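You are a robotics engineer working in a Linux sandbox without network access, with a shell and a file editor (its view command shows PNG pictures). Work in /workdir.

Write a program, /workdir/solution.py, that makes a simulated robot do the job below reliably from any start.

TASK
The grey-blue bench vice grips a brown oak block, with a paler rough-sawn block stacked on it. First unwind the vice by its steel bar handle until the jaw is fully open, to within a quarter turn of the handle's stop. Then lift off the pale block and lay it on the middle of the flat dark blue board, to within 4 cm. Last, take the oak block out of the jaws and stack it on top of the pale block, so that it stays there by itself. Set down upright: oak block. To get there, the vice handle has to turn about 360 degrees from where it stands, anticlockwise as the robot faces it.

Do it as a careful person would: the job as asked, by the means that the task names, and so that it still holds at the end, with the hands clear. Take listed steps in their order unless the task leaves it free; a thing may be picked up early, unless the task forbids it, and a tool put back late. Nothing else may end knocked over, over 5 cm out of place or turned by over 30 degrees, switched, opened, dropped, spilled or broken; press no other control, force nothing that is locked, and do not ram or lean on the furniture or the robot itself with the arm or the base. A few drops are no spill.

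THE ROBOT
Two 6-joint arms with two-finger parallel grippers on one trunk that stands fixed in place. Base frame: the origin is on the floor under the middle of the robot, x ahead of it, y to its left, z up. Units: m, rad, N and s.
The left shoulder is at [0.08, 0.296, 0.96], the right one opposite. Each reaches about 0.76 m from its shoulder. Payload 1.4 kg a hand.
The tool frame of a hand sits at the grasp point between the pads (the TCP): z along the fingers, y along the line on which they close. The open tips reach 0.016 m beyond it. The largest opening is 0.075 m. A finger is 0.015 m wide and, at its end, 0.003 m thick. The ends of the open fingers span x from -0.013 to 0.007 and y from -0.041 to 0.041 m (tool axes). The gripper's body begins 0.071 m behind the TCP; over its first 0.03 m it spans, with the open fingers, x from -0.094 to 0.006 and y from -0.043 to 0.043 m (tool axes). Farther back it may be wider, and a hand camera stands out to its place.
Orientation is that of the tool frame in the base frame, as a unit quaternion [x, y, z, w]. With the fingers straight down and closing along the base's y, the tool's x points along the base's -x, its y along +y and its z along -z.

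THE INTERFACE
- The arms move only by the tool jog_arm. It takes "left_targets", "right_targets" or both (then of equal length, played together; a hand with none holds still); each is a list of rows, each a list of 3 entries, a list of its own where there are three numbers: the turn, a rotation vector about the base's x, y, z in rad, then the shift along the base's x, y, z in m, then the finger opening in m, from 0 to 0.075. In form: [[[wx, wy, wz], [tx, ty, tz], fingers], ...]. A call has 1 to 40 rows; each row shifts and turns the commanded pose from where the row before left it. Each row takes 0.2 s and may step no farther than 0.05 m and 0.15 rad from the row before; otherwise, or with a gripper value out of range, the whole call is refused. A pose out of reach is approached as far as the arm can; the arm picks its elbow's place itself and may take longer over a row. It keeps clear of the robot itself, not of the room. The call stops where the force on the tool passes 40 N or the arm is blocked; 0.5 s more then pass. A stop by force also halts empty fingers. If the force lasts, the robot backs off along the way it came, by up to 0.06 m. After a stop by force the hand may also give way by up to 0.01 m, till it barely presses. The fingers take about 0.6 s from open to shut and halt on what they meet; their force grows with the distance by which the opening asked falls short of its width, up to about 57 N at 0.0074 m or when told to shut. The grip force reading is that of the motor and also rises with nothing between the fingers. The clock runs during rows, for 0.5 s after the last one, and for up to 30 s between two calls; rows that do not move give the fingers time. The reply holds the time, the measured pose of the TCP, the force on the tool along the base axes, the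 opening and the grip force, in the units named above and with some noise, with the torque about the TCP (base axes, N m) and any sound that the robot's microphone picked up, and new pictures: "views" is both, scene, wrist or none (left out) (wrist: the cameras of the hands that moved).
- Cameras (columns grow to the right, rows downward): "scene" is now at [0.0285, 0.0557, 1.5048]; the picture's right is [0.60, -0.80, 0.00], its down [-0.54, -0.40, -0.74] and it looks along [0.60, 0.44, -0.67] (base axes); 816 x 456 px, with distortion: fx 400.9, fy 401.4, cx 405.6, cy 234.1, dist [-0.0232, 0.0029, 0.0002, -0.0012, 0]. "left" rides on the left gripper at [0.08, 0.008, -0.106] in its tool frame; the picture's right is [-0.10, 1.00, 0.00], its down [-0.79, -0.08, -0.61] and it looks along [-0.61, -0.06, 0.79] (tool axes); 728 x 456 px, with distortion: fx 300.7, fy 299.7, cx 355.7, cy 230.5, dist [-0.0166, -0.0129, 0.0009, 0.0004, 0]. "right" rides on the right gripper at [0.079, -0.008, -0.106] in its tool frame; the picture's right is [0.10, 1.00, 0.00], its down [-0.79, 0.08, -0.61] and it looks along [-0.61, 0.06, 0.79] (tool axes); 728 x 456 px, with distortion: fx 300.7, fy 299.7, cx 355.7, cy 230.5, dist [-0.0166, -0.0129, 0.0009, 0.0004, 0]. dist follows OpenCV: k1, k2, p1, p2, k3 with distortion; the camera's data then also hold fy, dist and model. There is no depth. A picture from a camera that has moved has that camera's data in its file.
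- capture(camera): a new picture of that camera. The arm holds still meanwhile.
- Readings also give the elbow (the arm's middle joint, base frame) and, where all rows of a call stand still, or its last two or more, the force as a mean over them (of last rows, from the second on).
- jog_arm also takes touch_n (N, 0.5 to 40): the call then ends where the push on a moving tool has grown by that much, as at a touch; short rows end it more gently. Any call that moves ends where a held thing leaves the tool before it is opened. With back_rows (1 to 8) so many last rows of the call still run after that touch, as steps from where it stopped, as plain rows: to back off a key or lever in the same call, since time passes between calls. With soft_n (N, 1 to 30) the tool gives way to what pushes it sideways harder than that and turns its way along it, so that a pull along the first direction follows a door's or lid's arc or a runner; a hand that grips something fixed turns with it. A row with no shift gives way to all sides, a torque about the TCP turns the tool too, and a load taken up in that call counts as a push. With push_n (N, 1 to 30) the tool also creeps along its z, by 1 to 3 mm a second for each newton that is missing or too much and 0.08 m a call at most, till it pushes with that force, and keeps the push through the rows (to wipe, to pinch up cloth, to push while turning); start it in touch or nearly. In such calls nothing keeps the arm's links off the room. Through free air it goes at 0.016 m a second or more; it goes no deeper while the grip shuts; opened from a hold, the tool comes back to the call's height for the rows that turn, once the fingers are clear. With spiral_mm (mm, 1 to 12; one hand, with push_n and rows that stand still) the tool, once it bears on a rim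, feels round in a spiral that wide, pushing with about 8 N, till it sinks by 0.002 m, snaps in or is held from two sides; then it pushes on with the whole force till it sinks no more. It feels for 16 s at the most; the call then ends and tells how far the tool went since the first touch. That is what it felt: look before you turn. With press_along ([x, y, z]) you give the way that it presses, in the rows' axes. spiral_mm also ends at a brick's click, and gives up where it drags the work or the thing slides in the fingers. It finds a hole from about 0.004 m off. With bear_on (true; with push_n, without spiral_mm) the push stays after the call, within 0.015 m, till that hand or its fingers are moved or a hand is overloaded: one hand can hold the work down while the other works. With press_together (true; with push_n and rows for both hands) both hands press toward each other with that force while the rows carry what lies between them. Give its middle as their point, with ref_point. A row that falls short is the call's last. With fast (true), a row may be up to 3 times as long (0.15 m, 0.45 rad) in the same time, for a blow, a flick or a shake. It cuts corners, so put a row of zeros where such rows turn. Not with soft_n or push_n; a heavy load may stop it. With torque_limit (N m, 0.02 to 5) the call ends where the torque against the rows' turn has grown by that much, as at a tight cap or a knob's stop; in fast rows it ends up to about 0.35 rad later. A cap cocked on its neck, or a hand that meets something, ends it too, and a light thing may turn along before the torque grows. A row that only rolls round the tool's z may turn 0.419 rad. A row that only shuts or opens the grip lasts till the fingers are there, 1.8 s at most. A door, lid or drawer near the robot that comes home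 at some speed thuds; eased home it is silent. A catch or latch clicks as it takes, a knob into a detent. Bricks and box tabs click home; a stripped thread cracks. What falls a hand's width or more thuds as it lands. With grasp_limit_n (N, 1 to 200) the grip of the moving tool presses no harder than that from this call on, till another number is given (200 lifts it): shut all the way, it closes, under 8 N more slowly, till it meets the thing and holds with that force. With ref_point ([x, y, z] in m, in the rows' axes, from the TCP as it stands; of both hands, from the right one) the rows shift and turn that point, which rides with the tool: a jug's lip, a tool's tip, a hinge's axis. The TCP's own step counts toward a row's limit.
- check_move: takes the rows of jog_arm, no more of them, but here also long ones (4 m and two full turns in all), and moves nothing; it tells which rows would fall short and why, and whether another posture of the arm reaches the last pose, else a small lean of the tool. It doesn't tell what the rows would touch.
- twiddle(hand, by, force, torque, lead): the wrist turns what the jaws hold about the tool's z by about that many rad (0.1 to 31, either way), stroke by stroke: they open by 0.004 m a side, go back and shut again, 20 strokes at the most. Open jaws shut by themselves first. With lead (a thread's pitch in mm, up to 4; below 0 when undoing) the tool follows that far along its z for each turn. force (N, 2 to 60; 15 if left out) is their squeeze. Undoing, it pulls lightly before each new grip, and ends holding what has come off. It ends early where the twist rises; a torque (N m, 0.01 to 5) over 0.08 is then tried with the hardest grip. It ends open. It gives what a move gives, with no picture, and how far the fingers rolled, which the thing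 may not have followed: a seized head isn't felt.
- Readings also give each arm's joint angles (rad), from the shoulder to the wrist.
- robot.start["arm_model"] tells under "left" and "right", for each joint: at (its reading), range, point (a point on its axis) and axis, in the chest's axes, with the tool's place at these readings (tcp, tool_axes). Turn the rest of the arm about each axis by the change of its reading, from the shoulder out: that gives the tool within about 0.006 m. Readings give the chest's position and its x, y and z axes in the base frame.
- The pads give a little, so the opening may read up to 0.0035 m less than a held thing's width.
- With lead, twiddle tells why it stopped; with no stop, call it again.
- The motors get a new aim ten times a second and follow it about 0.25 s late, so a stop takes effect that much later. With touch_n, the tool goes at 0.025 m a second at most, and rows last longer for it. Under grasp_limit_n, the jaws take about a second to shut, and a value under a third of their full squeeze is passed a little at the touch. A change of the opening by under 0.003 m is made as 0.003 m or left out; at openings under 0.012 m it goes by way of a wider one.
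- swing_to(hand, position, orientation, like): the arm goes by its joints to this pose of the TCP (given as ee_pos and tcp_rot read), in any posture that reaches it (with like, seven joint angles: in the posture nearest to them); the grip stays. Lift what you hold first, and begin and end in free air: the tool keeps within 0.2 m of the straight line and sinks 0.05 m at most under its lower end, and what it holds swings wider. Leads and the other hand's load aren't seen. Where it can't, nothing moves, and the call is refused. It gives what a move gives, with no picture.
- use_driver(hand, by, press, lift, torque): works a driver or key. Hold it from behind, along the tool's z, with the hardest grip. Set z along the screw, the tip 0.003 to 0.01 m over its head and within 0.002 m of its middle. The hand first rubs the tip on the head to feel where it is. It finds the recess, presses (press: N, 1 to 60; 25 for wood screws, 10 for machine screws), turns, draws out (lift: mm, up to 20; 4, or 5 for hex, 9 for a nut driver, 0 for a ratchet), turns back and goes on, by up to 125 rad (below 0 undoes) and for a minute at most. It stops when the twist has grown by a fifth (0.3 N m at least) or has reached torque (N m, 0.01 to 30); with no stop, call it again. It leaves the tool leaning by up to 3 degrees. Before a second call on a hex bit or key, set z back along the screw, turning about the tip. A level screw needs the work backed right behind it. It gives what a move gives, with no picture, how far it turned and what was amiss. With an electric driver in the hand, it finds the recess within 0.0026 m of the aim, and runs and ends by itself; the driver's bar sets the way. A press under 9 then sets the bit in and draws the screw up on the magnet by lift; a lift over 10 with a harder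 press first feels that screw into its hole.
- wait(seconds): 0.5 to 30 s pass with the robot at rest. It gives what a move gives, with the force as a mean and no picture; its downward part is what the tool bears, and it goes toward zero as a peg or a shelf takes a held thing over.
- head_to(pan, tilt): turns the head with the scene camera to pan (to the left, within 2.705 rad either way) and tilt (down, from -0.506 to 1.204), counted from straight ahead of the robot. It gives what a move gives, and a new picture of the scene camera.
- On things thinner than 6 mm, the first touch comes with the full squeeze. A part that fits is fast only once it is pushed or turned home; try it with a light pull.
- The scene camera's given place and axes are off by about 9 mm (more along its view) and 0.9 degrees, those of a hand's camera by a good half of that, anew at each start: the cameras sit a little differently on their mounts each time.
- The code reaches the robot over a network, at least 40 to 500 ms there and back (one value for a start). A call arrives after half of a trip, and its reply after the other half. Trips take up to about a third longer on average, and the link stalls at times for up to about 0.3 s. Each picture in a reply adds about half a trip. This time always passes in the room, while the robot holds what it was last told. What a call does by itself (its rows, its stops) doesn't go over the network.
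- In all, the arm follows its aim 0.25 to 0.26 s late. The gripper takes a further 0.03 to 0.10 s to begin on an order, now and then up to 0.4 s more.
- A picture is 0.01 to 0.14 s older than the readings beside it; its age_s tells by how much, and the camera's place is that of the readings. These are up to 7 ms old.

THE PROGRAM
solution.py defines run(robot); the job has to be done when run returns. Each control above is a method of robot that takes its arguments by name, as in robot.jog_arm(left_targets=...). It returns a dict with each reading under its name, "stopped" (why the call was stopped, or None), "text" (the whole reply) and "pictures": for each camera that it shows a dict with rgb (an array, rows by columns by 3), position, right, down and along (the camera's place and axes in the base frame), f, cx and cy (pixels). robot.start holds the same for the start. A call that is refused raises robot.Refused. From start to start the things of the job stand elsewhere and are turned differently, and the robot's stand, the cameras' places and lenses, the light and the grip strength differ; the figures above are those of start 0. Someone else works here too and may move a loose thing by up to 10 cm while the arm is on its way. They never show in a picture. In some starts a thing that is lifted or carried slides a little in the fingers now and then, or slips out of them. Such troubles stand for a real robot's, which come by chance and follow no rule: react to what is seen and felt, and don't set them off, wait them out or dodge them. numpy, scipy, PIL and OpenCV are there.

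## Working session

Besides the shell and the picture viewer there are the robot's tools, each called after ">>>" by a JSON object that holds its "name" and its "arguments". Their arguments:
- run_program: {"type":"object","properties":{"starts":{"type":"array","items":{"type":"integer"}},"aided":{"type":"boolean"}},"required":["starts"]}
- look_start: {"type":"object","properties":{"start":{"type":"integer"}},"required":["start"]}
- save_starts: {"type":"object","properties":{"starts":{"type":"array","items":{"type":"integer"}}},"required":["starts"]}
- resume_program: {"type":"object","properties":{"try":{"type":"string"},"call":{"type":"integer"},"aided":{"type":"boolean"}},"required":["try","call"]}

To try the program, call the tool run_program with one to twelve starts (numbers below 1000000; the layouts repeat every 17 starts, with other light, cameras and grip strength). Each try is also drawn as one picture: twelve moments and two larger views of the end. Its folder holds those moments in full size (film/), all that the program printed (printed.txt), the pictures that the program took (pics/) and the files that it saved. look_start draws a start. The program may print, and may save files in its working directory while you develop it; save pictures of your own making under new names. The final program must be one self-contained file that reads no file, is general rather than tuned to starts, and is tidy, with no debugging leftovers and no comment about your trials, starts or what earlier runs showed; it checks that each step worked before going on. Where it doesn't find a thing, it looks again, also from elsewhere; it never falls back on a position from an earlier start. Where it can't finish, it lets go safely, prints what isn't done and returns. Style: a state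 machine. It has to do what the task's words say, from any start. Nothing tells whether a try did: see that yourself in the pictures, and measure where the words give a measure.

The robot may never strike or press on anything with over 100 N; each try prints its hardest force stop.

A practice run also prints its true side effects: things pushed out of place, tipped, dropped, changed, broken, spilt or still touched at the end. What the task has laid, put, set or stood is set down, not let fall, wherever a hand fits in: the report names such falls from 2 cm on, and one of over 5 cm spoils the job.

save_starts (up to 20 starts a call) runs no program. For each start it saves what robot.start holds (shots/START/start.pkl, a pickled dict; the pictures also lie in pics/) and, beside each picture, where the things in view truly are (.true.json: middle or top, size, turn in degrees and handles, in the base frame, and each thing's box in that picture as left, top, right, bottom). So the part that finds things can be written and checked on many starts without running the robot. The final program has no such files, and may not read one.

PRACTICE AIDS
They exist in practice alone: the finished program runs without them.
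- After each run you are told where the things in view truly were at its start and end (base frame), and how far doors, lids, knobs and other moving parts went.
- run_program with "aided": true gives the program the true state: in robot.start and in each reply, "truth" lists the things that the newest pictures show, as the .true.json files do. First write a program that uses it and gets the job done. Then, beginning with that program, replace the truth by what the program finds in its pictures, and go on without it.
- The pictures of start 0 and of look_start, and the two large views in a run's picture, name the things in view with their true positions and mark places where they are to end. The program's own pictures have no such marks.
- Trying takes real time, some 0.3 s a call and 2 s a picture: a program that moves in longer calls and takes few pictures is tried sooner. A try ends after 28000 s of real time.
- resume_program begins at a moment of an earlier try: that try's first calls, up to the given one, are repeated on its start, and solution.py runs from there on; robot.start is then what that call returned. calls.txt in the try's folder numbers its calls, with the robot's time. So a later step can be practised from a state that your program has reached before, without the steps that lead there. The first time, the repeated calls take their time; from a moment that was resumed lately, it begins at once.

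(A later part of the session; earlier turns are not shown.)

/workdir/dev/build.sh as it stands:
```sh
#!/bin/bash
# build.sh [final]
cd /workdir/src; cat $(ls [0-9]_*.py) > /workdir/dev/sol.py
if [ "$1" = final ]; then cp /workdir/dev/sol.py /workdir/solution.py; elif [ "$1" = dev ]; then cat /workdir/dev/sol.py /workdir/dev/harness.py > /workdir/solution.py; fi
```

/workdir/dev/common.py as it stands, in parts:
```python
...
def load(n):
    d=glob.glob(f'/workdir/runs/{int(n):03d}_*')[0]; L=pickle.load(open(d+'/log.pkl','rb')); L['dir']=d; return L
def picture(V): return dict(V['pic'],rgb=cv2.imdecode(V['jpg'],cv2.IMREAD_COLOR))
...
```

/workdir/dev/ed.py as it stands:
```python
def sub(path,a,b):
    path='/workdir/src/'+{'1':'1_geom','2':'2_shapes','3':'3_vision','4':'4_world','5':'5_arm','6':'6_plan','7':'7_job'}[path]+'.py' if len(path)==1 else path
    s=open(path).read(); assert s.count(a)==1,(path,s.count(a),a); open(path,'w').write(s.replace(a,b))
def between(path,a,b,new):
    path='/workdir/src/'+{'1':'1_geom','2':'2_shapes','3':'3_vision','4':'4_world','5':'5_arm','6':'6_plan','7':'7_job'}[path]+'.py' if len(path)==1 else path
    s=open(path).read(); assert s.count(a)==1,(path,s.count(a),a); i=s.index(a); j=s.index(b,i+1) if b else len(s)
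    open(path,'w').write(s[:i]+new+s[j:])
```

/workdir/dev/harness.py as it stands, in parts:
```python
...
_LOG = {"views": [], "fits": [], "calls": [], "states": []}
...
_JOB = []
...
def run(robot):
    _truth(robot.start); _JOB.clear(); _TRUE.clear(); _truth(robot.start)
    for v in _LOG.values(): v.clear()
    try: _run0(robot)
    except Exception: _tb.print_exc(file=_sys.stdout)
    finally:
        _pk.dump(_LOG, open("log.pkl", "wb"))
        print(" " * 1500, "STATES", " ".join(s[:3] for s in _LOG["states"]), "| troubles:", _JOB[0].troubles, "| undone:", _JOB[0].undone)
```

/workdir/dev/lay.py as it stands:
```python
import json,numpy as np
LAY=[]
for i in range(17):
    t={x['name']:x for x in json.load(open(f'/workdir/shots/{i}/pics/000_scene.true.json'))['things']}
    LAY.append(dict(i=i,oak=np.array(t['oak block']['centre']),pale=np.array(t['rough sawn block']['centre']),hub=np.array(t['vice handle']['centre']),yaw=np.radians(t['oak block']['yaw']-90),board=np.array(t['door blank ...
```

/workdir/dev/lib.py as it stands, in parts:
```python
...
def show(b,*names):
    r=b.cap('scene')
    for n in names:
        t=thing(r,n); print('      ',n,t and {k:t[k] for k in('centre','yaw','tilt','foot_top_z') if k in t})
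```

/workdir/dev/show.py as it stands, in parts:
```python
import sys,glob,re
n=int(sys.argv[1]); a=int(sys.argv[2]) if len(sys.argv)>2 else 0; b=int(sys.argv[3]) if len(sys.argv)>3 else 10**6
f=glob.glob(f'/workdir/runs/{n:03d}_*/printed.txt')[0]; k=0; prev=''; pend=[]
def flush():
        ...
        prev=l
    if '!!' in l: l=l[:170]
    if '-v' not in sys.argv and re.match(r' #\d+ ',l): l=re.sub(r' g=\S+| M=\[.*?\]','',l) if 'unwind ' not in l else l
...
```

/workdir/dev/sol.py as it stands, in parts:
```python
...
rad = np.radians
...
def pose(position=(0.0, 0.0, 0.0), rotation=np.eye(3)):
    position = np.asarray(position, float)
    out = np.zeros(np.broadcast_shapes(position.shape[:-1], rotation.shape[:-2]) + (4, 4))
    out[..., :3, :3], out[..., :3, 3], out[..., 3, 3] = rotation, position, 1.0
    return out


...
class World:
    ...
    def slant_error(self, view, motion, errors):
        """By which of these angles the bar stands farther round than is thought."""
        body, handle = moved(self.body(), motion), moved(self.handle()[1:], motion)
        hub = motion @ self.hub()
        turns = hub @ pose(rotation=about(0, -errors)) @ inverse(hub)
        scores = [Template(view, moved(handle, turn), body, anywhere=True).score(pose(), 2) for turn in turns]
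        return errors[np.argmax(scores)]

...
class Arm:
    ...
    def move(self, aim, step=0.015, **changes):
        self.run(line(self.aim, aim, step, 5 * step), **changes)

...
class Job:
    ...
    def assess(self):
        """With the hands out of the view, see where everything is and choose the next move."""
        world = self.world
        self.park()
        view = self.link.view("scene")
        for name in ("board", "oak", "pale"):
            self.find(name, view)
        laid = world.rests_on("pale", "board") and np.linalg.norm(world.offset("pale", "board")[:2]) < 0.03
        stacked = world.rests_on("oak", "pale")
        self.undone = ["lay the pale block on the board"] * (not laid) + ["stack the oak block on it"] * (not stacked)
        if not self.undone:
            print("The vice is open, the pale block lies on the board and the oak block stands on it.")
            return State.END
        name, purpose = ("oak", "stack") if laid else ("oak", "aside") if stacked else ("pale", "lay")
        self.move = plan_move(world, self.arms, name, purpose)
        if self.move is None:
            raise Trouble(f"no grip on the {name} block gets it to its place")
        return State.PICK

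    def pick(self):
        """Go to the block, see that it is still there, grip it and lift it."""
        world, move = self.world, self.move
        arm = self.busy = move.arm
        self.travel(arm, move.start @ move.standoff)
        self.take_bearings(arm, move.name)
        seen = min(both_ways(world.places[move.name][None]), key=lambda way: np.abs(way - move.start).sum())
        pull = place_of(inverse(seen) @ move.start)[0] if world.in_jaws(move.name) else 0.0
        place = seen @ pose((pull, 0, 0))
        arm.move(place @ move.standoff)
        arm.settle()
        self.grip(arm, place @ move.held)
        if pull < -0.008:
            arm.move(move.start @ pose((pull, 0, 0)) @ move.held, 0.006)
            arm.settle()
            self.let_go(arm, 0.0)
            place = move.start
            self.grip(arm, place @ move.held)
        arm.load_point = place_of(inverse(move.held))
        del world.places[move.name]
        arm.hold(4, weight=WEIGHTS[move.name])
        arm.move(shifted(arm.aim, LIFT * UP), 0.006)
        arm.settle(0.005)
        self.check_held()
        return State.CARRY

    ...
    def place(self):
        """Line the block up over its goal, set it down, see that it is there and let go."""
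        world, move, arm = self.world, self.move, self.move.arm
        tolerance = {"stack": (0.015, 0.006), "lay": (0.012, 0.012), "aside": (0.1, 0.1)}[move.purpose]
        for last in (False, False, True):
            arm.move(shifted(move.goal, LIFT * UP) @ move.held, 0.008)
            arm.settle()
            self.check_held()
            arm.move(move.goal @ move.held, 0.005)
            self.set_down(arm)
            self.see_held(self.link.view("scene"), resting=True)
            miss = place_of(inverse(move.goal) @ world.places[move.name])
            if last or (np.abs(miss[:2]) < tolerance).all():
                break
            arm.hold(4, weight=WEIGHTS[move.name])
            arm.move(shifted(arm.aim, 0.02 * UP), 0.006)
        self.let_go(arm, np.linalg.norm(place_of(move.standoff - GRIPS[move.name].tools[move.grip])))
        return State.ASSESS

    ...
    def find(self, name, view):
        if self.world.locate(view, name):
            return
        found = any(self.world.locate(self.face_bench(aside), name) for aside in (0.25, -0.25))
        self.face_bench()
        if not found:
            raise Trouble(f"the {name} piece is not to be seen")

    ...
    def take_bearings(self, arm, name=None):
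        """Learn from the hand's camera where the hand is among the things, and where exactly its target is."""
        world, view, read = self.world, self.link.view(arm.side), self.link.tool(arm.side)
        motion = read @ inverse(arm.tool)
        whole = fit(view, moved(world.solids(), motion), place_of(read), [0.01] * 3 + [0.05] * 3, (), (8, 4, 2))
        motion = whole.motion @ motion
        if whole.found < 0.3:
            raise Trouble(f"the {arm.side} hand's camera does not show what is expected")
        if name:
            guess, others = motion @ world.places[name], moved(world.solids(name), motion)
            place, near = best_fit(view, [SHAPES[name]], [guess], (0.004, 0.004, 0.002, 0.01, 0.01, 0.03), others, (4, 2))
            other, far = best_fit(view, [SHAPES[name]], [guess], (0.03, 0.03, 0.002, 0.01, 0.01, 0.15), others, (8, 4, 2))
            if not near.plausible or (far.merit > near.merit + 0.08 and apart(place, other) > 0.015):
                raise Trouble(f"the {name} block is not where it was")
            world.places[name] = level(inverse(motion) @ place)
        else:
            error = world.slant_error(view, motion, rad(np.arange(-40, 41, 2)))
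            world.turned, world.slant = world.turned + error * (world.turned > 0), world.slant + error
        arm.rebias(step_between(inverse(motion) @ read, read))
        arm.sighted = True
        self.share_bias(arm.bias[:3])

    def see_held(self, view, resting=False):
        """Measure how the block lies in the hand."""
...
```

View /tmp/z.png

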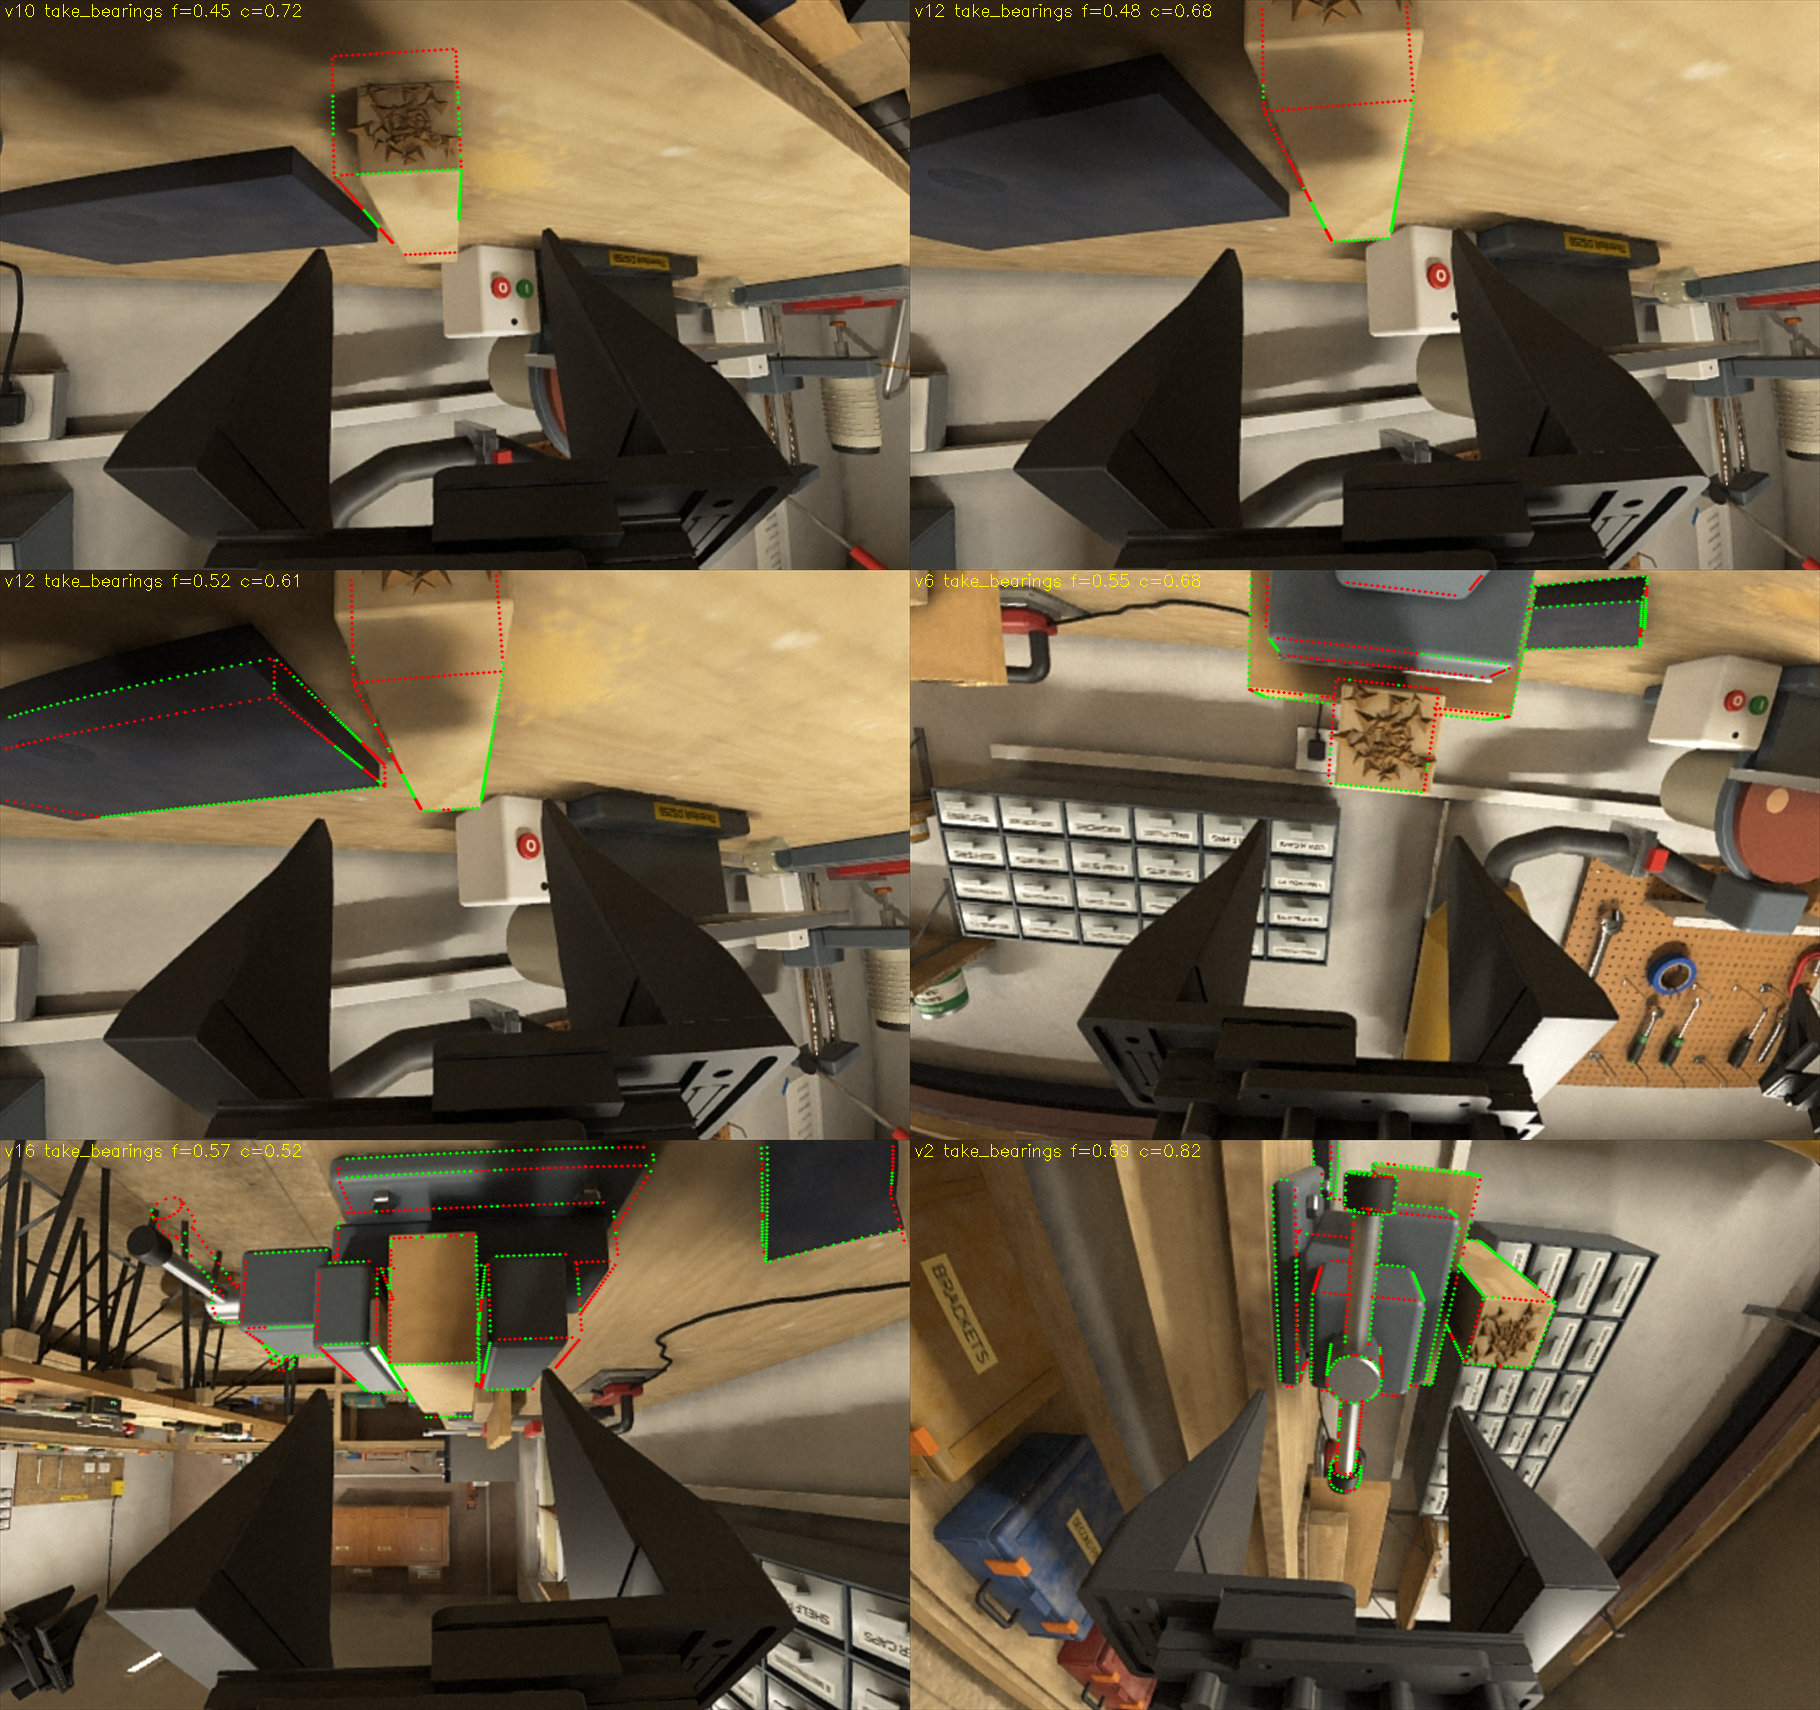

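```bash
cd /workdir && python - <<'E'
import sys; sys.path.insert(0,'dev')
from ed import *
sub('7','''        self.take_bearings(arm, move.name)
''','''        self.link.view("scene")
        self.take_bearings(arm, move.name)
''')
sub('7','''            self.find(name, view)
        laid''','''            self.find(name, view)
        world.slant += world.slant_error(view, pose(), rad(np.arange(-45, 46, 5)))
        laid''')
sub('7','''        view = self.link.view("scene")
        self.see_held(view)
''','''        self.link.view(arm.side)
        view = self.link.view("scene")
        self.see_held(view)
''')
sub('7','''            self.see_held(self.link.view("scene"), resting=True)
''','''            self.link.view(arm.side)
            self.see_held(self.link.view("scene"), resting=True)
''')
sub('7','if not near.plausible or (far','if near.found < 0.3 or (far')
E
bash dev/build.sh dev
```

```text
(no output)
```

>>> {"name": "run_program", "arguments": {"starts": [1,3,6,7,14,15], "aided": true}}

```text
start 1: the program ran to its end; ended at 285 s after 149 calls; force stops 0; side effects: none; picture: runs/007_start1/film.png
truly, at the start (base frame, m): vice handle middle [0.49, 0.037, 0.955], turned to 360.2 degrees (shut 0.0, open 2000.0); rough sawn block middle [0.594, 0.142, 1.052], turned 135.0 degrees; door blank offcut middle [0.649, 0.505, 0.909], turned -145.0 degrees; oak block middle [0.595, 0.142, 0.995], turned 135.0 degrees; vice jaw middle [0.546, 0.094, 0.975], slid to 0.009 (shut 0.0, open 0.05); hinge cup mark middle [0.672, 0.472, 0.918], slid to 0.0 (shut 0.0, open 0.012)
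truly, at the end (base frame, m): vice handle middle [0.484, 0.031, 0.955], turned to 1.1 degrees (shut 0.0, open 2000.0); rough sawn block middle [0.649, 0.508, 0.941], turned 103.0 degrees; door blank offcut middle [0.649, 0.505, 0.909], turned -145.0 degrees; oak block middle [0.663, 0.517, 0.999], turned -168.0 degrees; sanding disc middle [0.296, 0.791, 1.07], turned to 0.0 degrees (shut 0.0, open 360.0); disc sander start button middle [0.4, 0.643, 0.955], slid to -0.0 (shut 0.0, open 0.003); extractor blast gate middle [0.489, 0.796, 1.2], slid to 0.0 (shut 0.0, open 0.085); disc sander stop button middle [0.426, 0.618, 0.955], slid to -0.0 (shut 0.0, open 0.003)
truly, parts that move: vice handle turns from 0 (shut) to 2000 (open) degrees: 360.2 at the start, -0 to 360.2 on the way, 1.1 at the end; vice jaw slides from 0 (shut) to 50 (open) mm: 9 at the start, -0 to 9 on the way, 0 at the end; hinge cup mark slides from 0 (shut) to 12 (open) mm: 0 at the start, 0 to 0 on the way, 0 at the end; sanding disc turns from 0 (shut) to 360 (open) degrees: 0 at the start, 0 to 0 on the way, 0 at the end; extractor blast gate slides from 0 (shut) to 85 (open) mm: 0 at the start, 0 to 0 on the way, 0 at the end; disc sander start button slides from 0 (shut) to 3 (open) mm: -0 at the start, -0 to -0 on the way, -0 at the end; disc sander stop button slides from 0 (shut) to 3 (open) mm: -0 at the start, -0 to -0 on the way, -0 at the end; cover caps drawer slides from 0 (shut) to 130 (open) mm: -0 at the start, -0 to -0 on the way, -0 at the end
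04  0.5795 1.2581] e=[ 2.  1. -4.] [-1.  0. -0.] w=0.0749 g=0.0 F=[2.3, -1.1, -1.9] M=[-0.12, 0.0, 0.1] m=77
  #149 capture assess
      truth pale[0.649, 0.508, 0.941]y103t0 oak[0.663, 0.517, 0.999]y-168t0 board[0.649, 0.505, 0.909]y-145t0 h1.1
      fit v28 search board [0.6567 0.4869 0.9107] y33.8 t0.5 -true=[  8. -18.   2.] moved=[-0. -0.  1.] [ 0.2 -0.4  0.1] found=0.99 col=0.62 n=92 merit=0.53
      fit v28 search oak [0.668  0.4985 1.0014] y11.4 t0.3 -true=[  5. -18.   2.] moved=[8. 6. 2.] [ 0.1 -0.2 -0.8] found=0.98 col=0.97 n=78 merit=0.80
      fit v28 search pale [0.6587 0.4908 0.9417] y12.2 t0.3 -true=[ 10. -17.   1.] moved=[0. 0. 0.] [ 0.2 -0.1  0.1] found=0.92 col=0.58 n=56 merit=0.42
The vice is open, the pale block lies on the board and the oak block stands on it.
   -> END cpu=1.9 turned=379 slant=359 lbias=[1. 3. 9.][-3.3 -0.6  1.3] rbias=[-4. 20. -6.][0.4 1.6 2.7]
                                                                                                                                                                                                                                                                                                                                                                                                                                                                                                                                                                                                                                                                                                                                                                                                                                                                                                                                                                                                                                                                                                                                                                                                                                                                                                                                                                                                                                                                                                                                                             STA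TES SUR UNW UNW UNW ASS PIC CAR PLA ASS PIC CAR PLA ASS PIC CAR PLA ASS | troubles: [] | undone: []

start 3: the program ran to its end; ended at 255 s after 135 calls; force stops 0; side effects: none; picture: runs/007_start3/film.png
truly, at the start (base frame, m): vice handle middle [0.631, -0.033, 0.955], turned to 360.2 degrees (shut 0.0, open 2000.0); rough sawn block middle [0.736, 0.071, 1.052], turned 135.0 degrees; door blank offcut middle [0.669, 0.406, 0.909], turned -163.0 degrees; oak block middle [0.736, 0.072, 0.995], turned 135.0 degrees; disc sander stop button middle [0.567, 0.547, 0.955], slid to -0.0 (shut 0.0, open 0.003); disc sander start button middle [0.542, 0.573, 0.955], slid to -0.0 (shut 0.0, open 0.003); hinge cup mark middle [0.68, 0.368, 0.918], slid to 0.0 (shut 0.0, open 0.012); vice jaw middle [0.688, 0.023, 0.975], slid to 0.009 (shut 0.0, open 0.05)
truly, at the end (base frame, m): vice handle middle [0.625, -0.04, 0.955], turned to 1.2 degrees (shut 0.0, open 2000.0); rough sawn block middle [0.677, 0.41, 0.941], turned 114.0 degrees; door blank offcut middle [0.669, 0.406, 0.909], turned -163.0 degrees; oak block middle [0.702, 0.409, 0.999], turned -158.0 degrees; sanding disc middle [0.438, 0.721, 1.07], turned to 0.0 degrees (shut 0.0, open 360.0)
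truly, parts that move: vice handle turns from 0 (shut) to 2000 (open) degrees: 360.2 at the start, -0 to 360.2 on the way, 1.2 at the end; disc sander stop button slides from 0 (shut) to 3 (open) mm: -0 at the start, -0 to -0 on the way, -0 at the end; disc sander start button slides from 0 (shut) to 3 (open) mm: -0 at the start, -0 to -0 on the way, -0 at the end; hinge cup mark slides from 0 (shut) to 12 (open) mm: 0 at the start, 0 to 0 on the way, 0 at the end; vice jaw slides from 0 (shut) to 50 (open) mm: 9 at the start, -0 to 9 on the way, 0 at the end; sanding disc turns from 0 (shut) to 360 (open) degrees: 0 at the start, 0 to 0 on the way, 0 at the end; extractor blast gate slides from 0 (shut) to 85 (open) mm: 0 at the start, 0 to 0 on the way, 0 at the end
192. -41.] moved=[-1. -0. -0.] [-0.1 -0.1  4.2] found=0.59 col=0.69 n=57 merit=0.32
      fit v26 search pale [0.571  0.4878 0.9   ] y20.3 t0.0 -true=[-106.   78.  -41.] moved=[ 2. -1.  0.] [0.  0.  0.3] found=0.28 col=0.70 n=57 merit=0.15
      fit v26 search pale [0.7034 0.3127 0.9   ] y17.2 t0.0 -true=[ 26. -97. -41.] moved=[-0.  1.  0.] [ 0.   0.  -2.8] found=0.24 col=0.72 n=65 merit=0.14
      fit v26 search pale [0.6393 0.5607 0.9   ] y43.0 t0.0 -true=[-38. 151. -41.] moved=[-1.  1.  0.] [-0.  0.  3.] found=0.38 col=0.67 n=47 merit=0.19
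      fit v26 search pale [0.6044 0.4975 0.9001] y20.2 t0.0 -true=[-73.  88. -41.] moved=[-0.  1.  0.] [0.  0.  0.2] found=0.28 col=0.67 n=53 merit=0.15
The vice is open, the pale block lies on the board and the oak block stands on it.
   -> END cpu=4.1 turned=376 slant=356 lbias=[18. -6. 10.][ 1.4 -0.2 -3. ] rbias=[19. 22. 25.][-0.   0.7  3.1]
                                                                                                                                                                                                                                                                                                                                                                                                                                                                                                                                                                                                                                                                                                                                                                                                                                                                                                                                                                                                                                                                                                                                                                                                                                                                                                                                                                                                                                                                                                                                                             STATES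 SUR UNW UNW UNW ASS PIC CAR PLA ASS PIC CAR PLA ASS PIC CAR PLA ASS | troubles: [] | undone: []

start 6: the program ran to its end; ended at 92 s after 36 calls; force stops 0; side effects: none; picture: runs/007_start6/film.png
truly, at the start (base frame, m): vice handle middle [0.473, -0.02, 0.955], turned to 360.2 degrees (shut 0.0, open 2000.0); rough sawn block middle [0.62, -0.02, 1.052], turned 90.0 degrees; door blank offcut middle [0.835, 0.219, 0.909], turned 54.0 degrees; oak block middle [0.622, -0.02, 0.995], turned 90.0 degrees; vice jaw middle [0.553, -0.02, 0.975], slid to 0.009 (shut 0.0, open 0.05); shelf with loose edging middle [0.7, -0.52, 0.972], turned -90.0 degrees; hinge cup mark middle [0.803, 0.243, 0.918], slid to 0.0 (shut 0.0, open 0.012)
truly, at the end (base frame, m): vice handle middle [0.468, -0.02, 0.955], turned to 165.9 degrees (shut 0.0, open 2000.0); rough sawn block middle [0.62, -0.02, 1.052], turned 90.0 degrees; door blank offcut middle [0.835, 0.219, 0.909], turned 54.0 degrees; oak block middle [0.622, -0.02, 0.995], turned 90.0 degrees; vice jaw middle [0.548, -0.02, 0.975], slid to 0.0041 (shut 0.0, open 0.05)
truly, parts that move: vice handle turns from 0 (shut) to 2000 (open) degrees: 360.2 at the start, 165.9 to 360.2 on the way, 165.9 at the end; vice jaw slides from 0 (shut) to 50 (open) mm: 9 at the start, 4.1 to 9 on the way, 4.1 at the end; hinge cup mark slides from 0 (shut) to 12 (open) mm: 0 at the start, 0 to 0 on the way, 0 at the end
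8, -2.2] M=[0.04, 0.01, 0.03] m=77
      !! None ['left hand out of reach, approached as far as the arm can: row 2 (row 2: the arm would meet the other arm; short by 0.011 m and 0.052 rad)']
give_up: the left arm stopped: out of reach
Not done: unwind the vice; lay the pale block on the board; stack the oak block on it.
   -> END cpu=1.5 turned=195 slant=195 lbias=[-1.  4. 21.][-2.2 -2.  -1.5] rbias=[-1.  4. 21.][0. 0. 0.]
                                                                                                                                                                                                                                                                                                                                                                                                                                                                                                                                                                                                                                                                                                                                                                                                                                                                                                                                                                                                                                                                                                                                                                                                                                                                                                                                                                                                                                                                                                                                                             STATES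 SUR UNW UNW REC REC UNW REC REC UNW REC REC UNW REC REC UNW REC GIV | troubles: ['the right arm stopped: out of reach', 'the right arm stopped: out of reach', 'the right arm stopped: out of reach', 'the right arm stopped: out of reach', 'the right arm stopped: out of reach', 'the right arm stopped: out of reach', 'the right arm stopped: out of reach', 'the right arm stopped: out of reach', 'the right arm stopped: out of reach', 'the right arm stopped: out of reach'] | undone: ['unwind the vice', 'lay the pale block on the board', 'stack the oak block on it']

start 7: the program ran to its end; ended at 367 s after 205 calls; force stops 10, the hardest at 63 N; side effects: none; picture: runs/007_start7/film.png
truly, at the start (base frame, m): vice handle middle [0.419, 0.179, 0.955], turned to 360.2 degrees (shut 0.0, open 2000.0); rough sawn block middle [0.523, 0.283, 1.052], turned 135.0 degrees; door blank offcut middle [0.595, 0.653, 0.909], turned 32.0 degrees; oak block middle [0.524, 0.284, 0.995], turned 135.0 degrees; disc sander stop button middle [0.355, 0.759, 0.955], slid to -0.0 (shut 0.0, open 0.003); vice jaw middle [0.476, 0.235, 0.975], slid to 0.009 (shut 0.0, open 0.05); disc sander start button middle [0.33, 0.785, 0.955], slid to -0.0 (shut 0.0, open 0.003); hinge cup mark middle [0.574, 0.687, 0.918], slid to 0.0 (shut 0.0, open 0.012)
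truly, at the end (base frame, m): vice handle middle [0.413, 0.173, 0.955], turned to 1.4 degrees (shut 0.0, open 2000.0); rough sawn block middle [0.595, 0.664, 0.941], turned 114.0 degrees; door blank offcut middle [0.595, 0.653, 0.909], turned 32.0 degrees; oak block middle [0.524, 0.284, 0.995], turned 135.0 degrees; disc sander stop button middle [0.355, 0.759, 0.955], slid to -0.0 (shut 0.0, open 0.003); disc sander start button middle [0.33, 0.785, 0.955], slid to -0.0 (shut 0.0, open 0.003); sanding disc middle [0.226, 0.933, 1.07], turned to 0.0 degrees (shut 0.0, open 360.0)
truly, parts that move: vice handle turns from 0 (shut) to 2000 (open) degrees: 360.2 at the start, -0 to 360.2 on the way, 1.4 at the end; disc sander stop button slides from 0 (shut) to 3 (open) mm: -0 at the start, -0 to -0 on the way, -0 at the end; vice jaw slides from 0 (shut) to 50 (open) mm: 9 at the start, 0 to 9 on the way, 0 at the end; disc sander start button slides from 0 (shut) to 3 (open) mm: -0 at the start, -0 to -0 on the way, -0 at the end; hinge cup mark slides from 0 (shut) to 12 (open) mm: 0 at the start, 0 to 0 on the way, 0 at the end; sanding disc turns from 0 (shut) to 360 (open) degrees: 0 at the start, 0 to 0 on the way, 0 at the end; extractor blast gate slides from 0 (shut) to 85 (open) mm: 0 at the start, 0 to 0 on the way, 0 at the end; chip extractor start button slides from 0 (shut) to 3 (open) mm: -0 at the start, -0 to -0 on the way, -0 at the end
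                                                                                                                                                                                                                                                                                                                                                                                                                                                      STATES SUR UNW UNW UNW ASS PIC CAR PLA ASS PIC REC ASS PIC REC ASS PIC REC ASS PIC REC ASS PIC REC ASS PIC REC ASS PIC REC ASS PIC REC ASS PIC REC ASS PIC GIV | troubles: ['the left arm stopped: stopped in row 2 (left hand): the force on the tool passed its limit at 63 N (the readings are from after the stop); the commanded pose is now the measured one', 'the left arm stopped: stopped in row 2 (left hand): the force on the tool passed its limit at 43 N (the readings are from after the stop); the commanded pose is now the measured one', 'the left arm stopped: stopped in row 2 (left hand): the force on the tool passed its limit at 42 N (the readings are from after the stop); the commanded pose is now the measured one', 'the left arm stopped: stopped in row 2 (left hand): the force on the tool passed its limit at 44 N (the readings are from after the stop); the commanded pose is now the measured one', 'the left arm stopped: stopped in row 2 (left hand): the force on the tool passed its limit at 43 N (the readings are from after the stop); the commanded pose is now the measured one', 'the left arm stopped: stopped in row 2 (left hand): the force on the tool passed its limit at 41 N (the readings are from after the stop); the commanded pose is now the measured one', 'the left arm stopped: stopped in row 2 (left hand): the force on the tool passed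 its limit at 44 N (the readings are from after the stop); the commanded pose is now the measured one', 'the left arm stopped: stopped in row 2 (left hand): the force on the tool passed its limit at 40 N (the readings are from after the stop); the commanded pose is now the measured one', 'the left arm stopped: stopped in row 2 (left hand): the force on the tool passed its limit at 43 N (the readings are from after the stop); the commanded pose is now the measured one', 'the left arm stopped: stopped in row 2 (left hand): the force on the tool passed its limit at 60 N (the readings are from after the stop); the commanded pose is now the measured one'] | undone: ['stack the oak block on it']

start 14: the program ran to its end; ended at 248 s after 122 calls; force stops 0; side effects: none; picture: runs/007_start14/film.png
truly, at the start (base frame, m): vice handle middle [0.49, 0.108, 0.955], turned to 360.2 degrees (shut 0.0, open 2000.0); rough sawn block middle [0.594, 0.212, 1.052], turned 135.0 degrees; door blank offcut middle [0.641, 0.559, 0.909], turned 179.0 degrees; oak block middle [0.595, 0.213, 0.995], turned 135.0 degrees; vice jaw middle [0.546, 0.165, 0.975], slid to 0.009 (shut 0.0, open 0.05); hinge cup mark middle [0.64, 0.519, 0.918], slid to 0.0 (shut 0.0, open 0.012); disc sander stop button middle [0.426, 0.689, 0.955], slid to -0.0 (shut 0.0, open 0.003)
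truly, at the end (base frame, m): vice handle middle [0.484, 0.102, 0.955], turned to 2.6 degrees (shut 0.0, open 2000.0); rough sawn block middle [0.636, 0.559, 0.941], turned 101.0 degrees; door blank offcut middle [0.641, 0.559, 0.909], turned 179.0 degrees; oak block middle [0.645, 0.567, 0.999], turned -170.0 degrees; sanding disc middle [0.296, 0.862, 1.07], turned to 0.0 degrees (shut 0.0, open 360.0); disc sander start button middle [0.4, 0.714, 0.955], slid to -0.0 (shut 0.0, open 0.003); disc sander stop button middle [0.426, 0.689, 0.955], slid to -0.0 (shut 0.0, open 0.003); extractor blast gate middle [0.489, 0.867, 1.2], slid to 0.0 (shut 0.0, open 0.085)
truly, parts that move: vice handle turns from 0 (shut) to 2000 (open) degrees: 360.2 at the start, -0 to 360.2 on the way, 2.6 at the end; vice jaw slides from 0 (shut) to 50 (open) mm: 9 at the start, -0 to 9 on the way, 0.1 at the end; hinge cup mark slides from 0 (shut) to 12 (open) mm: 0 at the start, 0 to 0 on the way, 0 at the end; disc sander stop button slides from 0 (shut) to 3 (open) mm: -0 at the start, -0 to -0 on the way, -0 at the end; sanding disc turns from 0 (shut) to 360 (open) degrees: 0 at the start, 0 to 0 on the way, 0 at the end; extractor blast gate slides from 0 (shut) to 85 (open) mm: 0 at the start, 0 to 0 on the way, 0 at the end; disc sander start button slides from 0 (shut) to 3 (open) mm: -0 at the start, -0 to -0 on the way, -0 at the end; cover caps drawer slides from 0 (shut) to 130 (open) mm: -0 at the start, -0 to -0 on the way, -0 at the end
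5 1.2644] e=[ 4. -1. -4.] [-0.  1. -1.] w=0.0748 g=0.2 F=[1.8, -3.6, -6.8] M=[0.13, -0.02, 0.02] m=77
  #122 capture assess
      truth pale[0.636, 0.559, 0.941]y101t0 oak[0.645, 0.567, 0.999]y-170t0 board[0.641, 0.559, 0.909]y179t0 h2.6
      fit v26 search board [0.6582 0.5427 0.903 ] y0.7 t0.4 -true=[ 17. -16.  -6.] moved=[ 0.  0. -0.] [-0.2 -0.4  0.3] found=0.92 col=0.45 n=92 merit=0.36
      fit v26 search oak [0.6576 0.5509 0.9946] y10.4 t0.2 -true=[ 13. -16.  -4.] moved=[6. 6. 2.] [-0.1 -0.1 -0.1] found=0.94 col=0.97 n=66 merit=0.74
      fit v26 search pale [0.6518 0.543  0.9352] y10.6 t0.1 -true=[ 16. -16.  -6.] moved=[-0. -0. -0.] [0.1 0.  0.2] found=0.94 col=0.58 n=50 merit=0.42
The vice is open, the pale block lies on the board and the oak block stands on it.
   -> END cpu=1.9 turned=379 slant=359 lbias=[-18.  21.   4.][ 1.8 -1.5 -0.5] rbias=[-25.  14.  10.][2.6 1.8 1.2]
                                                                                                                                                                                                                                                                                                                                                                                                                                                                                                                                                                                                                                                                                                                                                                                                                                                                                                                                                                                                                                                                                                                                                                                                                                                                                                                                                                                                                                                                                                                                                             STA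TES SUR UNW UNW UNW ASS PIC CAR PLA ASS PIC CAR PLA ASS PIC CAR PLA ASS | troubles: [] | undone: []

start 15: the program ran to its end; ended at 583 s after 315 calls; force stops 6, the hardest at 43 N; side effects: vice jaw is still touched; picture: runs/007_start15/film.png
truly, at the start (base frame, m): vice handle middle [0.631, -0.104, 0.955], turned to 360.2 degrees (shut 0.0, open 2000.0); rough sawn block middle [0.736, 0.0, 1.052], turned 135.0 degrees; door blank offcut middle [0.749, 0.319, 0.909], turned 115.0 degrees; oak block middle [0.736, 0.001, 0.995], turned 135.0 degrees; disc sander start button middle [0.542, 0.502, 0.955], slid to -0.0 (shut 0.0, open 0.003); disc sander stop button middle [0.567, 0.477, 0.955], slid to -0.0 (shut 0.0, open 0.003); vice jaw middle [0.688, -0.048, 0.975], slid to 0.009 (shut 0.0, open 0.05); hinge cup mark middle [0.712, 0.302, 0.918], slid to 0.0 (shut 0.0, open 0.012)
truly, at the end (base frame, m): vice handle middle [0.625, -0.11, 0.955], turned to 0.9 degrees (shut 0.0, open 2000.0); rough sawn block middle [0.754, 0.316, 0.941], turned 91.0 degrees; door blank offcut middle [0.749, 0.319, 0.909], turned 115.0 degrees; oak block middle [0.731, 0.002, 0.995], turned 136.0 degrees; vice jaw middle [0.681, -0.054, 0.975], slid to 0.0 (shut 0.0, open 0.05)
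truly, parts that move: vice handle turns from 0 (shut) to 2000 (open) degrees: 360.2 at the start, -0 to 360.2 on the way, 0.9 at the end; disc sander start button slides from 0 (shut) to 3 (open) mm: -0 at the start, -0 to -0 on the way, -0 at the end; disc sander stop button slides from 0 (shut) to 3 (open) mm: -0 at the start, -0 to -0 on the way, -0 at the end; vice jaw slides from 0 (shut) to 50 (open) mm: 9 at the start, -0 to 9 on the way, 0 at the end; hinge cup mark slides from 0 (shut) to 12 (open) mm: 0 at the start, 0 to 0 on the way, 0 at the end; sanding disc turns from 0 (shut) to 360 (open) degrees: 0 at the start, 0 to 0 on the way, 0 at the end; extractor blast gate slides from 0 (shut) to 85 (open) mm: 0 at the start, 0 to 0 on the way, 0 at the end
                                                                                                                                                                                                                                                                                                                                                                                                                                                                                                                                                                                                                                                                                                                                                                                                                                                                                                  STATES SUR UNW UNW UNW ASS PIC CAR PLA ASS PIC REC ASS PIC REC ASS PIC CAR PLA ASS PIC REC ASS PIC REC ASS PIC REC ASS PIC REC ASS PIC REC ASS PIC REC ASS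 PIC REC GIV | troubles: ['the pale block is not where it was', 'the pale block is not where it was', 'the left arm stopped: stopped in row 2 (left hand): the force on the tool passed its limit at 40 N (the readings are from after the stop); the commanded pose is now the measured one', 'the left arm stopped: stopped in row 2 (left hand): the force on the tool passed its limit at 40 N (the readings are from after the stop); the commanded pose is now the measured one', 'the left arm stopped: stopped in row 1 (left hand): the force on the tool passed its limit at 43 N (the readings are from after the stop); the commanded pose is now the measured one', 'the left arm stopped: stopped in row 2 (left hand): the force on the tool passed its limit at 43 N (the readings are from after the stop); the commanded pose is now the measured one', 'the left arm stopped: stopped in row 2 (left hand): the arm was blocked (hand on something outside); the commanded pose is now the measured one', 'the left arm stopped: stopped in row 2 (left hand): the arm was blocked (hand on something outside); the commanded pose is now the measured one', 'the left arm stopped: stopped in row 2 (left hand): the arm was blocked; the commanded pose is now the measured one', 'the left arm stopped: stopped in row 5 (left hand): the force on the tool passed its limit at 40 N (the readings are from after the stop); the commanded pose is now the measured one'] | undone: ['stack the oak block on it']
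```

```bash
cd /workdir; ls runs
```

```text
002_start0
003_start0
004_start0
005_start0
006_start0
007_start1
007_start14
007_start15
007_start3
007_start6
007_start7
```

```bash
cd /workdir && python - <<'E'
import sys; sys.path.insert(0,'dev')
from ed import *
sub('dev/show.py',"n=int(sys.argv[1]);","n,st=(sys.argv[1].split('_')+['*'])[:2]; n=int(n);")
sub('dev/show.py',"{n:03d}_*/printed","{n:03d}_start{st}/printed")
sub('dev/show.py',"    if '!!' in l: l=l[:170]","    if '!!' in l: l=l[:150]\n    if 'STATES' in l: l=l[:400]")
sub('dev/common.py',"    d=glob.glob(f'/workdir/runs/{int(n):03d}_*')[0]","    n,st=(str(n).split('_')+['*'])[:2]\n    d=glob.glob(f'/workdir/runs/{int(n):03d}_start{st}')[0]")
sub('dev/harness.py','''print(" " * 1500, "STATES", " ".join(s[:3] for s in _LOG["states"]), "| troubles:", _JOB[0].troubles,''','''print(" " * 1500, "STATES", " ".join(s[:3] for s in _LOG["states"]), "| troubles:", [t[:60] for t in _JOB[0].troubles[:5]], len(_JOB[0].troubles),''')
E
grep -n "MOVE" runs/007_*/printed.txt | cut -c1-150 | awk -F: '{if(c[$1]++<5)print}'; python dev/show.py 7_7 64 84; python dev/show.py 7_6 12 18
```

```text
runs/007_start1/printed.txt:80:   MOVE pale right aside d=0.045 h=0.004 pitch=20 goal=[0.4326 0.2954 0.9209] y74
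runs/007_start1/printed.txt:135:   MOVE pale left lay d=0.000 h=0.011 pitch=40 goal=[0.6576 0.4874 0.9416] y12
runs/007_start1/printed.txt:198:   MOVE oak left stack d=0.053 h=0.004 pitch=45 goal=[0.6586 0.4907 0.9992] y12
runs/007_start14/printed.txt:81:   MOVE pale left aside d=0.045 h=0.004 pitch=20 goal=[0.4861 0.3226 0.9177] y45
runs/007_start14/printed.txt:130:   MOVE pale left lay d=0.000 h=0.011 pitch=40 goal=[0.6575 0.5412 0.9355] y12
runs/007_start14/printed.txt:182:   MOVE oak left stack d=0.053 h=0.004 pitch=45 goal=[0.6523 0.5431 0.9928] y10
runs/007_start15/printed.txt:81:   MOVE pale right aside d=0.056 h=0.011 pitch=10 goal=[0.5822 0.1436 0.9191] y46
runs/007_start15/printed.txt:132:   MOVE pale left lay d=0.045 h=0.004 pitch=35 goal=[0.7468 0.3177 0.9352] y6
runs/007_start15/printed.txt:157:   MOVE pale left lay d=0.045 h=0.004 pitch=35 goal=[0.7467 0.3177 0.9352] y6
runs/007_start15/printed.txt:182:   MOVE pale left lay d=0.045 h=0.004 pitch=35 goal=[0.7468 0.3177 0.9352] y6
runs/007_start15/printed.txt:236:   MOVE oak left stack d=0.053 h=0.004 pitch=15 goal=[0.7524 0.3152 0.9928] y7
runs/007_start3/printed.txt:80:   MOVE pale right aside d=0.072 h=0.004 pitch=5 goal=[0.5798 0.2167 0.9   ] y15
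runs/007_start3/printed.txt:130:   MOVE pale left lay d=0.025 h=0.004 pitch=40 goal=[0.6621 0.4095 0.9176] y24
runs/007_start3/printed.txt:187:   MOVE oak left stack d=0.053 h=0.004 pitch=20 goal=[0.6692 0.4129 0.9763] y24
runs/007_start7/printed.txt:82:   MOVE pale left lay d=0.025 h=0.004 pitch=40 goal=[0.6007 0.6611 0.9168] y24
runs/007_start7/printed.txt:138:   MOVE oak left stack d=0.053 h=0.004 pitch=35 goal=[0.601  0.6732 0.9745] y24
runs/007_start7/printed.txt:175:   MOVE oak left stack d=0.053 h=0.004 pitch=35 goal=[0.6009 0.6731 0.9746] y24
runs/007_start7/printed.txt:217:   MOVE oak left stack d=0.053 h=0.004 pitch=35 goal=[0.6008 0.6729 0.9747] y24
runs/007_start7/printed.txt:259:   MOVE oak left stack d=0.053 h=0.004 pitch=35 goal=[0.6007 0.6728 0.9749] y24
 #64 capture pick
 truth pale[0.595, 0.664, 0.941]y114t0 oak[0.524, 0.284, 0.995]y135t0 board[0.595, 0.653, 0.909]y32t0 h1.4
 #65 capture pick/take_bearings
 fit v14 take_bearings moved=[6 -27 8] [-1.7 -2.9 0.1] found=0.60 col=0.52 n=574 merit=0.30
 fit v14 take_bearings oak [0.537 0.27 1.006] y134.3 t4.8 -true=[14 -14 12] moved=[-3 2 0] [-0.1 -0.1 -0.1] found=0.82 col=1.00 n=84 merit=0.69
 fit v14 take_bearings oak [0.536 0.269 1.007] y133.2 t4.8 -true=[12 -15 12] moved=[-4 2 0] [-0.1 -0.1 -1.2] found=0.82 col=1.00 n=85 merit=0.69
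 #66 pick/move l n=2 t=151.4 p=[0.430 0.398 1.017] e=[0 4 -6] [1 1 0] w=0.074 F=[0.0, -0.8, -0.9] m=81
 #67 pick/settle/hold l n=2 t=152.4 p=[0.430 0.394 1.022] e=[0 0 -1] [0 0 0] w=0.074 F=[2.3, 2.0, 0.7] m=81
 #68 pick/grip/move l n=8 t=154.7 p=[0.463 0.358 0.994] e=[-13 11 17] [-1 0 2] w=0.074 F=[-9.0, 10.4, 8.5] m=95
 #69 grip/settle/hold l n=2 t=155.7 p=[0.466 0.360 0.987] e=[-11 12 10] [0 0 2] w=0.074 F=[-16.6, 12.1, 10.5] m=95
 #70 grip/settle/hold l n=2 t=156.7 p=[0.468 0.360 0.980] e=[-9 13 3] [1 1 2] w=0.074 F=[-22.4, 15.1, 13.3] m=95
 #71 grip/settle/hold l n=2 t=157.7 p=[0.468 0.360 0.977] e=[-8 13 1] [0 2 2] w=0.074 F=[-23.8, 18.1, 14.9] m=95
 #72 grip/settle/hold l n=2 t=158.9 p=[0.469 0.363 0.974] e=[-8 15 -2] [1 2 4] w=0.074 F=[-1.6, -0.3, 1.3] m=95
 !! stopped in row 2 (left hand): the force on the tool passed its limit at 63 N (the readings are from after the stop); the commanded pose is now the
pick: the left arm stopped: stopped in row 2 (left hand): the force on the tool passed its limit at 63 N (the readings are from after the stop); the commanded pose is now the measured one
 -> RECOVER cpu=0.5 turned=380 slant=360 lbias=[8 -20 21][-4.4 -1.6 -0.8] rbias=[2 -6 28][1.6 0.7 -1.3]
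== RECOVER
 #73 recover/free_hand/let_go l n=2 t=159.9 p=[0.471 0.363 0.976] e=[3 0 2] [0 -1 0] w=0.074 F=[-0.1, 1.7, 2.4] m=100
 !! None ['stops so far: 1, the hardest at 63 N']
 #74 free_hand/let_go/hold l n=1 t=160.8 p=[0.471 0.363 0.976] e=[3 0 2] [0 -1 0] w=0.074 F=[0.2, 1.8, 2.5] m=100
 !! None ['stops so far: 1, the hardest at 63 N']
 #75 free_hand/let_go/move l n=5 t=162.4 p=[0.443 0.385 0.995] e=[2 -4 -10] [-1 1 -1] w=0.074 F=[2.0, 0.0, -2.0] m=92
 !! None ['stops so far: 1, the hardest at 63 N']
 -> ASSESS cpu=0.0 turned=380 slant=360 lbias=[8 -20 21][-4.4 -1.6 -0.8] rbias=[2 -6 28][1.6 0.7 -1.3]
== ASSESS
 #76 assess/park/travel l n=20 t=167.0 p=[0.2 0.599 1.244] e=[4 -2 -6] [0 0 -1] w=0.074 F=[1.5, -0.5, -2.9] m=77
 !! None ['stops so far: 1, the hardest at 63 N']
 #77 capture assess
 fit v15 search board [0.602 0.663 0.882] y32.2 t0.3 -true=[8 11 -27] moved=[1 1 -1] [-0.3 0.2 -0.1] found=0.88 col=0.60 n=125 merit=0.47
 fit v15 search oak [0.532 0.291 0.973] y135.2 t0.4 -true=[9 7 -21] moved=[2 -3 1] [0 -0.4 0.1] found=0.92 col=0.83 n=84 merit=0.65
 fit v15 search pale [0.600 0.673 0.917] y24.3 t0.2 -true=[6 9 -24] moved=[0 0 0] [0.1 0.2 0] found=0.97 col=0.70 n=74 merit=0.56
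 -> PICK cpu=0.8 turned=380 slant=360 lbias=[8 -20 21][-4.4 -1.6 -0.8] rbias=[2 -6 28][1.6 0.7 -1.3]
 MOVE oak left stack d=0.053 h=0.004 pitch=35 goal=[0.600 0.673 0.974] y24
== PICK
 #78 pick/travel l n=20 t=172.6 p=[0.428 0.388 1.022] e=[3 -1 3] [0 -1 0] w=0.074 F=[-0.5, 0.2, 1.0] m=83
 !! None ['stops so far: 1, the hardest at 63 N']
 #79 capture pick
 #80 capture pick/take_bearings
 fit v17 take_bearings moved=[3 -4 4] [1.5 1.2 -1] found=0.49 col=0.54 n=633 merit=0.26
 fit v17 take_bearings oak [0.536 0.267 1.003] y133.3 t2.8 -true=[13 -17 8] moved=[-4 5 -1] [0.1 0.2 -0.1] found=0.87 col=1.00 n=99 merit=0.75
 fit v17 take_bearings oak [0.536 0.268 1.003] y133.6 t2.6 -true=[13 -16 8] moved=[-4 6 -1] [0.3 0.1 0.2] found=0.95 col=1.00 n=99 merit=0.82
 #81 pick/move l n=1 t=174.2 p=[0.430 0.391 1.020] e=[0 -3 -2] [-1 -1 0] w=0.074 F=[-5.5, -5.6, -4.4] m=74
 !! None ['stops so far: 1, the hardest at 63 N']
 #82 pick/settle/hold l n=2 t=175.2 p=[0.431 0.391 1.023] e=[1 -2 1] [0 -1 -1] w=0.074 F=[-3.8, -3.4, -2.3] m=74
 !! None ['stops so far: 1, the hardest at 63 N']
 #83 pick/grip/move l n=8 t=177.5 p=[0.464 0.359 0.999] e=[-12 12 23] [-1 1 2] w=0.074 F=[-9.3, 11.6, 12.0] m=99
 !! None ['stops so far: 1, the hardest at 63 N']
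 #84 grip/settle/hold l n=2 t=178.5 p=[0.465 0.359 0.999] e=[-12 11 22] [-1 0 2] w=0.074 F=[-18.6, 16.4, 19.4] m=99
 !! None ['stops so far: 1, the hardest at 63 N']
 #12 unwind/let_go l n=2 t=45.7 p=[0.459 -0.032 0.950] e=[0 -1 1] [0 0 0] w=0.025 F=[-1.5, 1.0, -1.9] m=20
 #13 unwind/let_go/hold l n=1 t=47.1 p=[0.46 -0.032 0.948] e=[0 -1 -2] [0 0 0] w=0.075 F=[0.0, 0.4, -0.2] m=20
 #14 unwind/let_go/move l n=6 t=49.2 p=[0.414 -0.032 0.943] e=[4 -1 -6] [0 1 0] w=0.075 F=[2.6, -3.4, -3.9] m=6
 -> UNWIND cpu=1.9 turned=195 slant=195 lbias=[-1 4 21][-2.2 -2 -1.5] rbias=[-1 4 21][0 0 0]
== UNWIND
 #15 unwind/travel r n=22 t=55.9 p=[0.353 -0.294 1.399] e=[-59 -277 458] [21 -40 -27] w=0.075 F=[0.8, -1.7, 1.1] m=24
 #16 unwind/travel r n=21 t=60.6 p=[0.428 -0.031 1.006] e=[16 -14 65] [9 -6 -4] w=0.075 F=[0.8, -2.0, 5.3] m=24
 !! None ['right hand out of reach, approached as far as the arm can: row 19 (row 19: the arm would meet the other arm; short by 0.025 m and 0.052 rad
unwind: the right arm stopped: out of reach
 -> RECOVER cpu=1.4 turned=195 slant=195 lbias=[-1 4 21][-2.2 -2 -1.5] rbias=[-1 4 21][0 0 0]
== RECOVER
 #17 recover/free_hand/let_go r n=2 t=61.9 p=[0.428 -0.031 1.006] e=[0 0 0] [0 0 0] w=0.075 F=[0.2, -2.0, 3.9] m=25
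 #18 free_hand/let_go/hold r n=1 t=63.0 p=[0.428 -0.031 1.006] e=[0 0 0] [0 0 0] w=0.075 F=[-0.3, -1.1, 4.2] m=25
```

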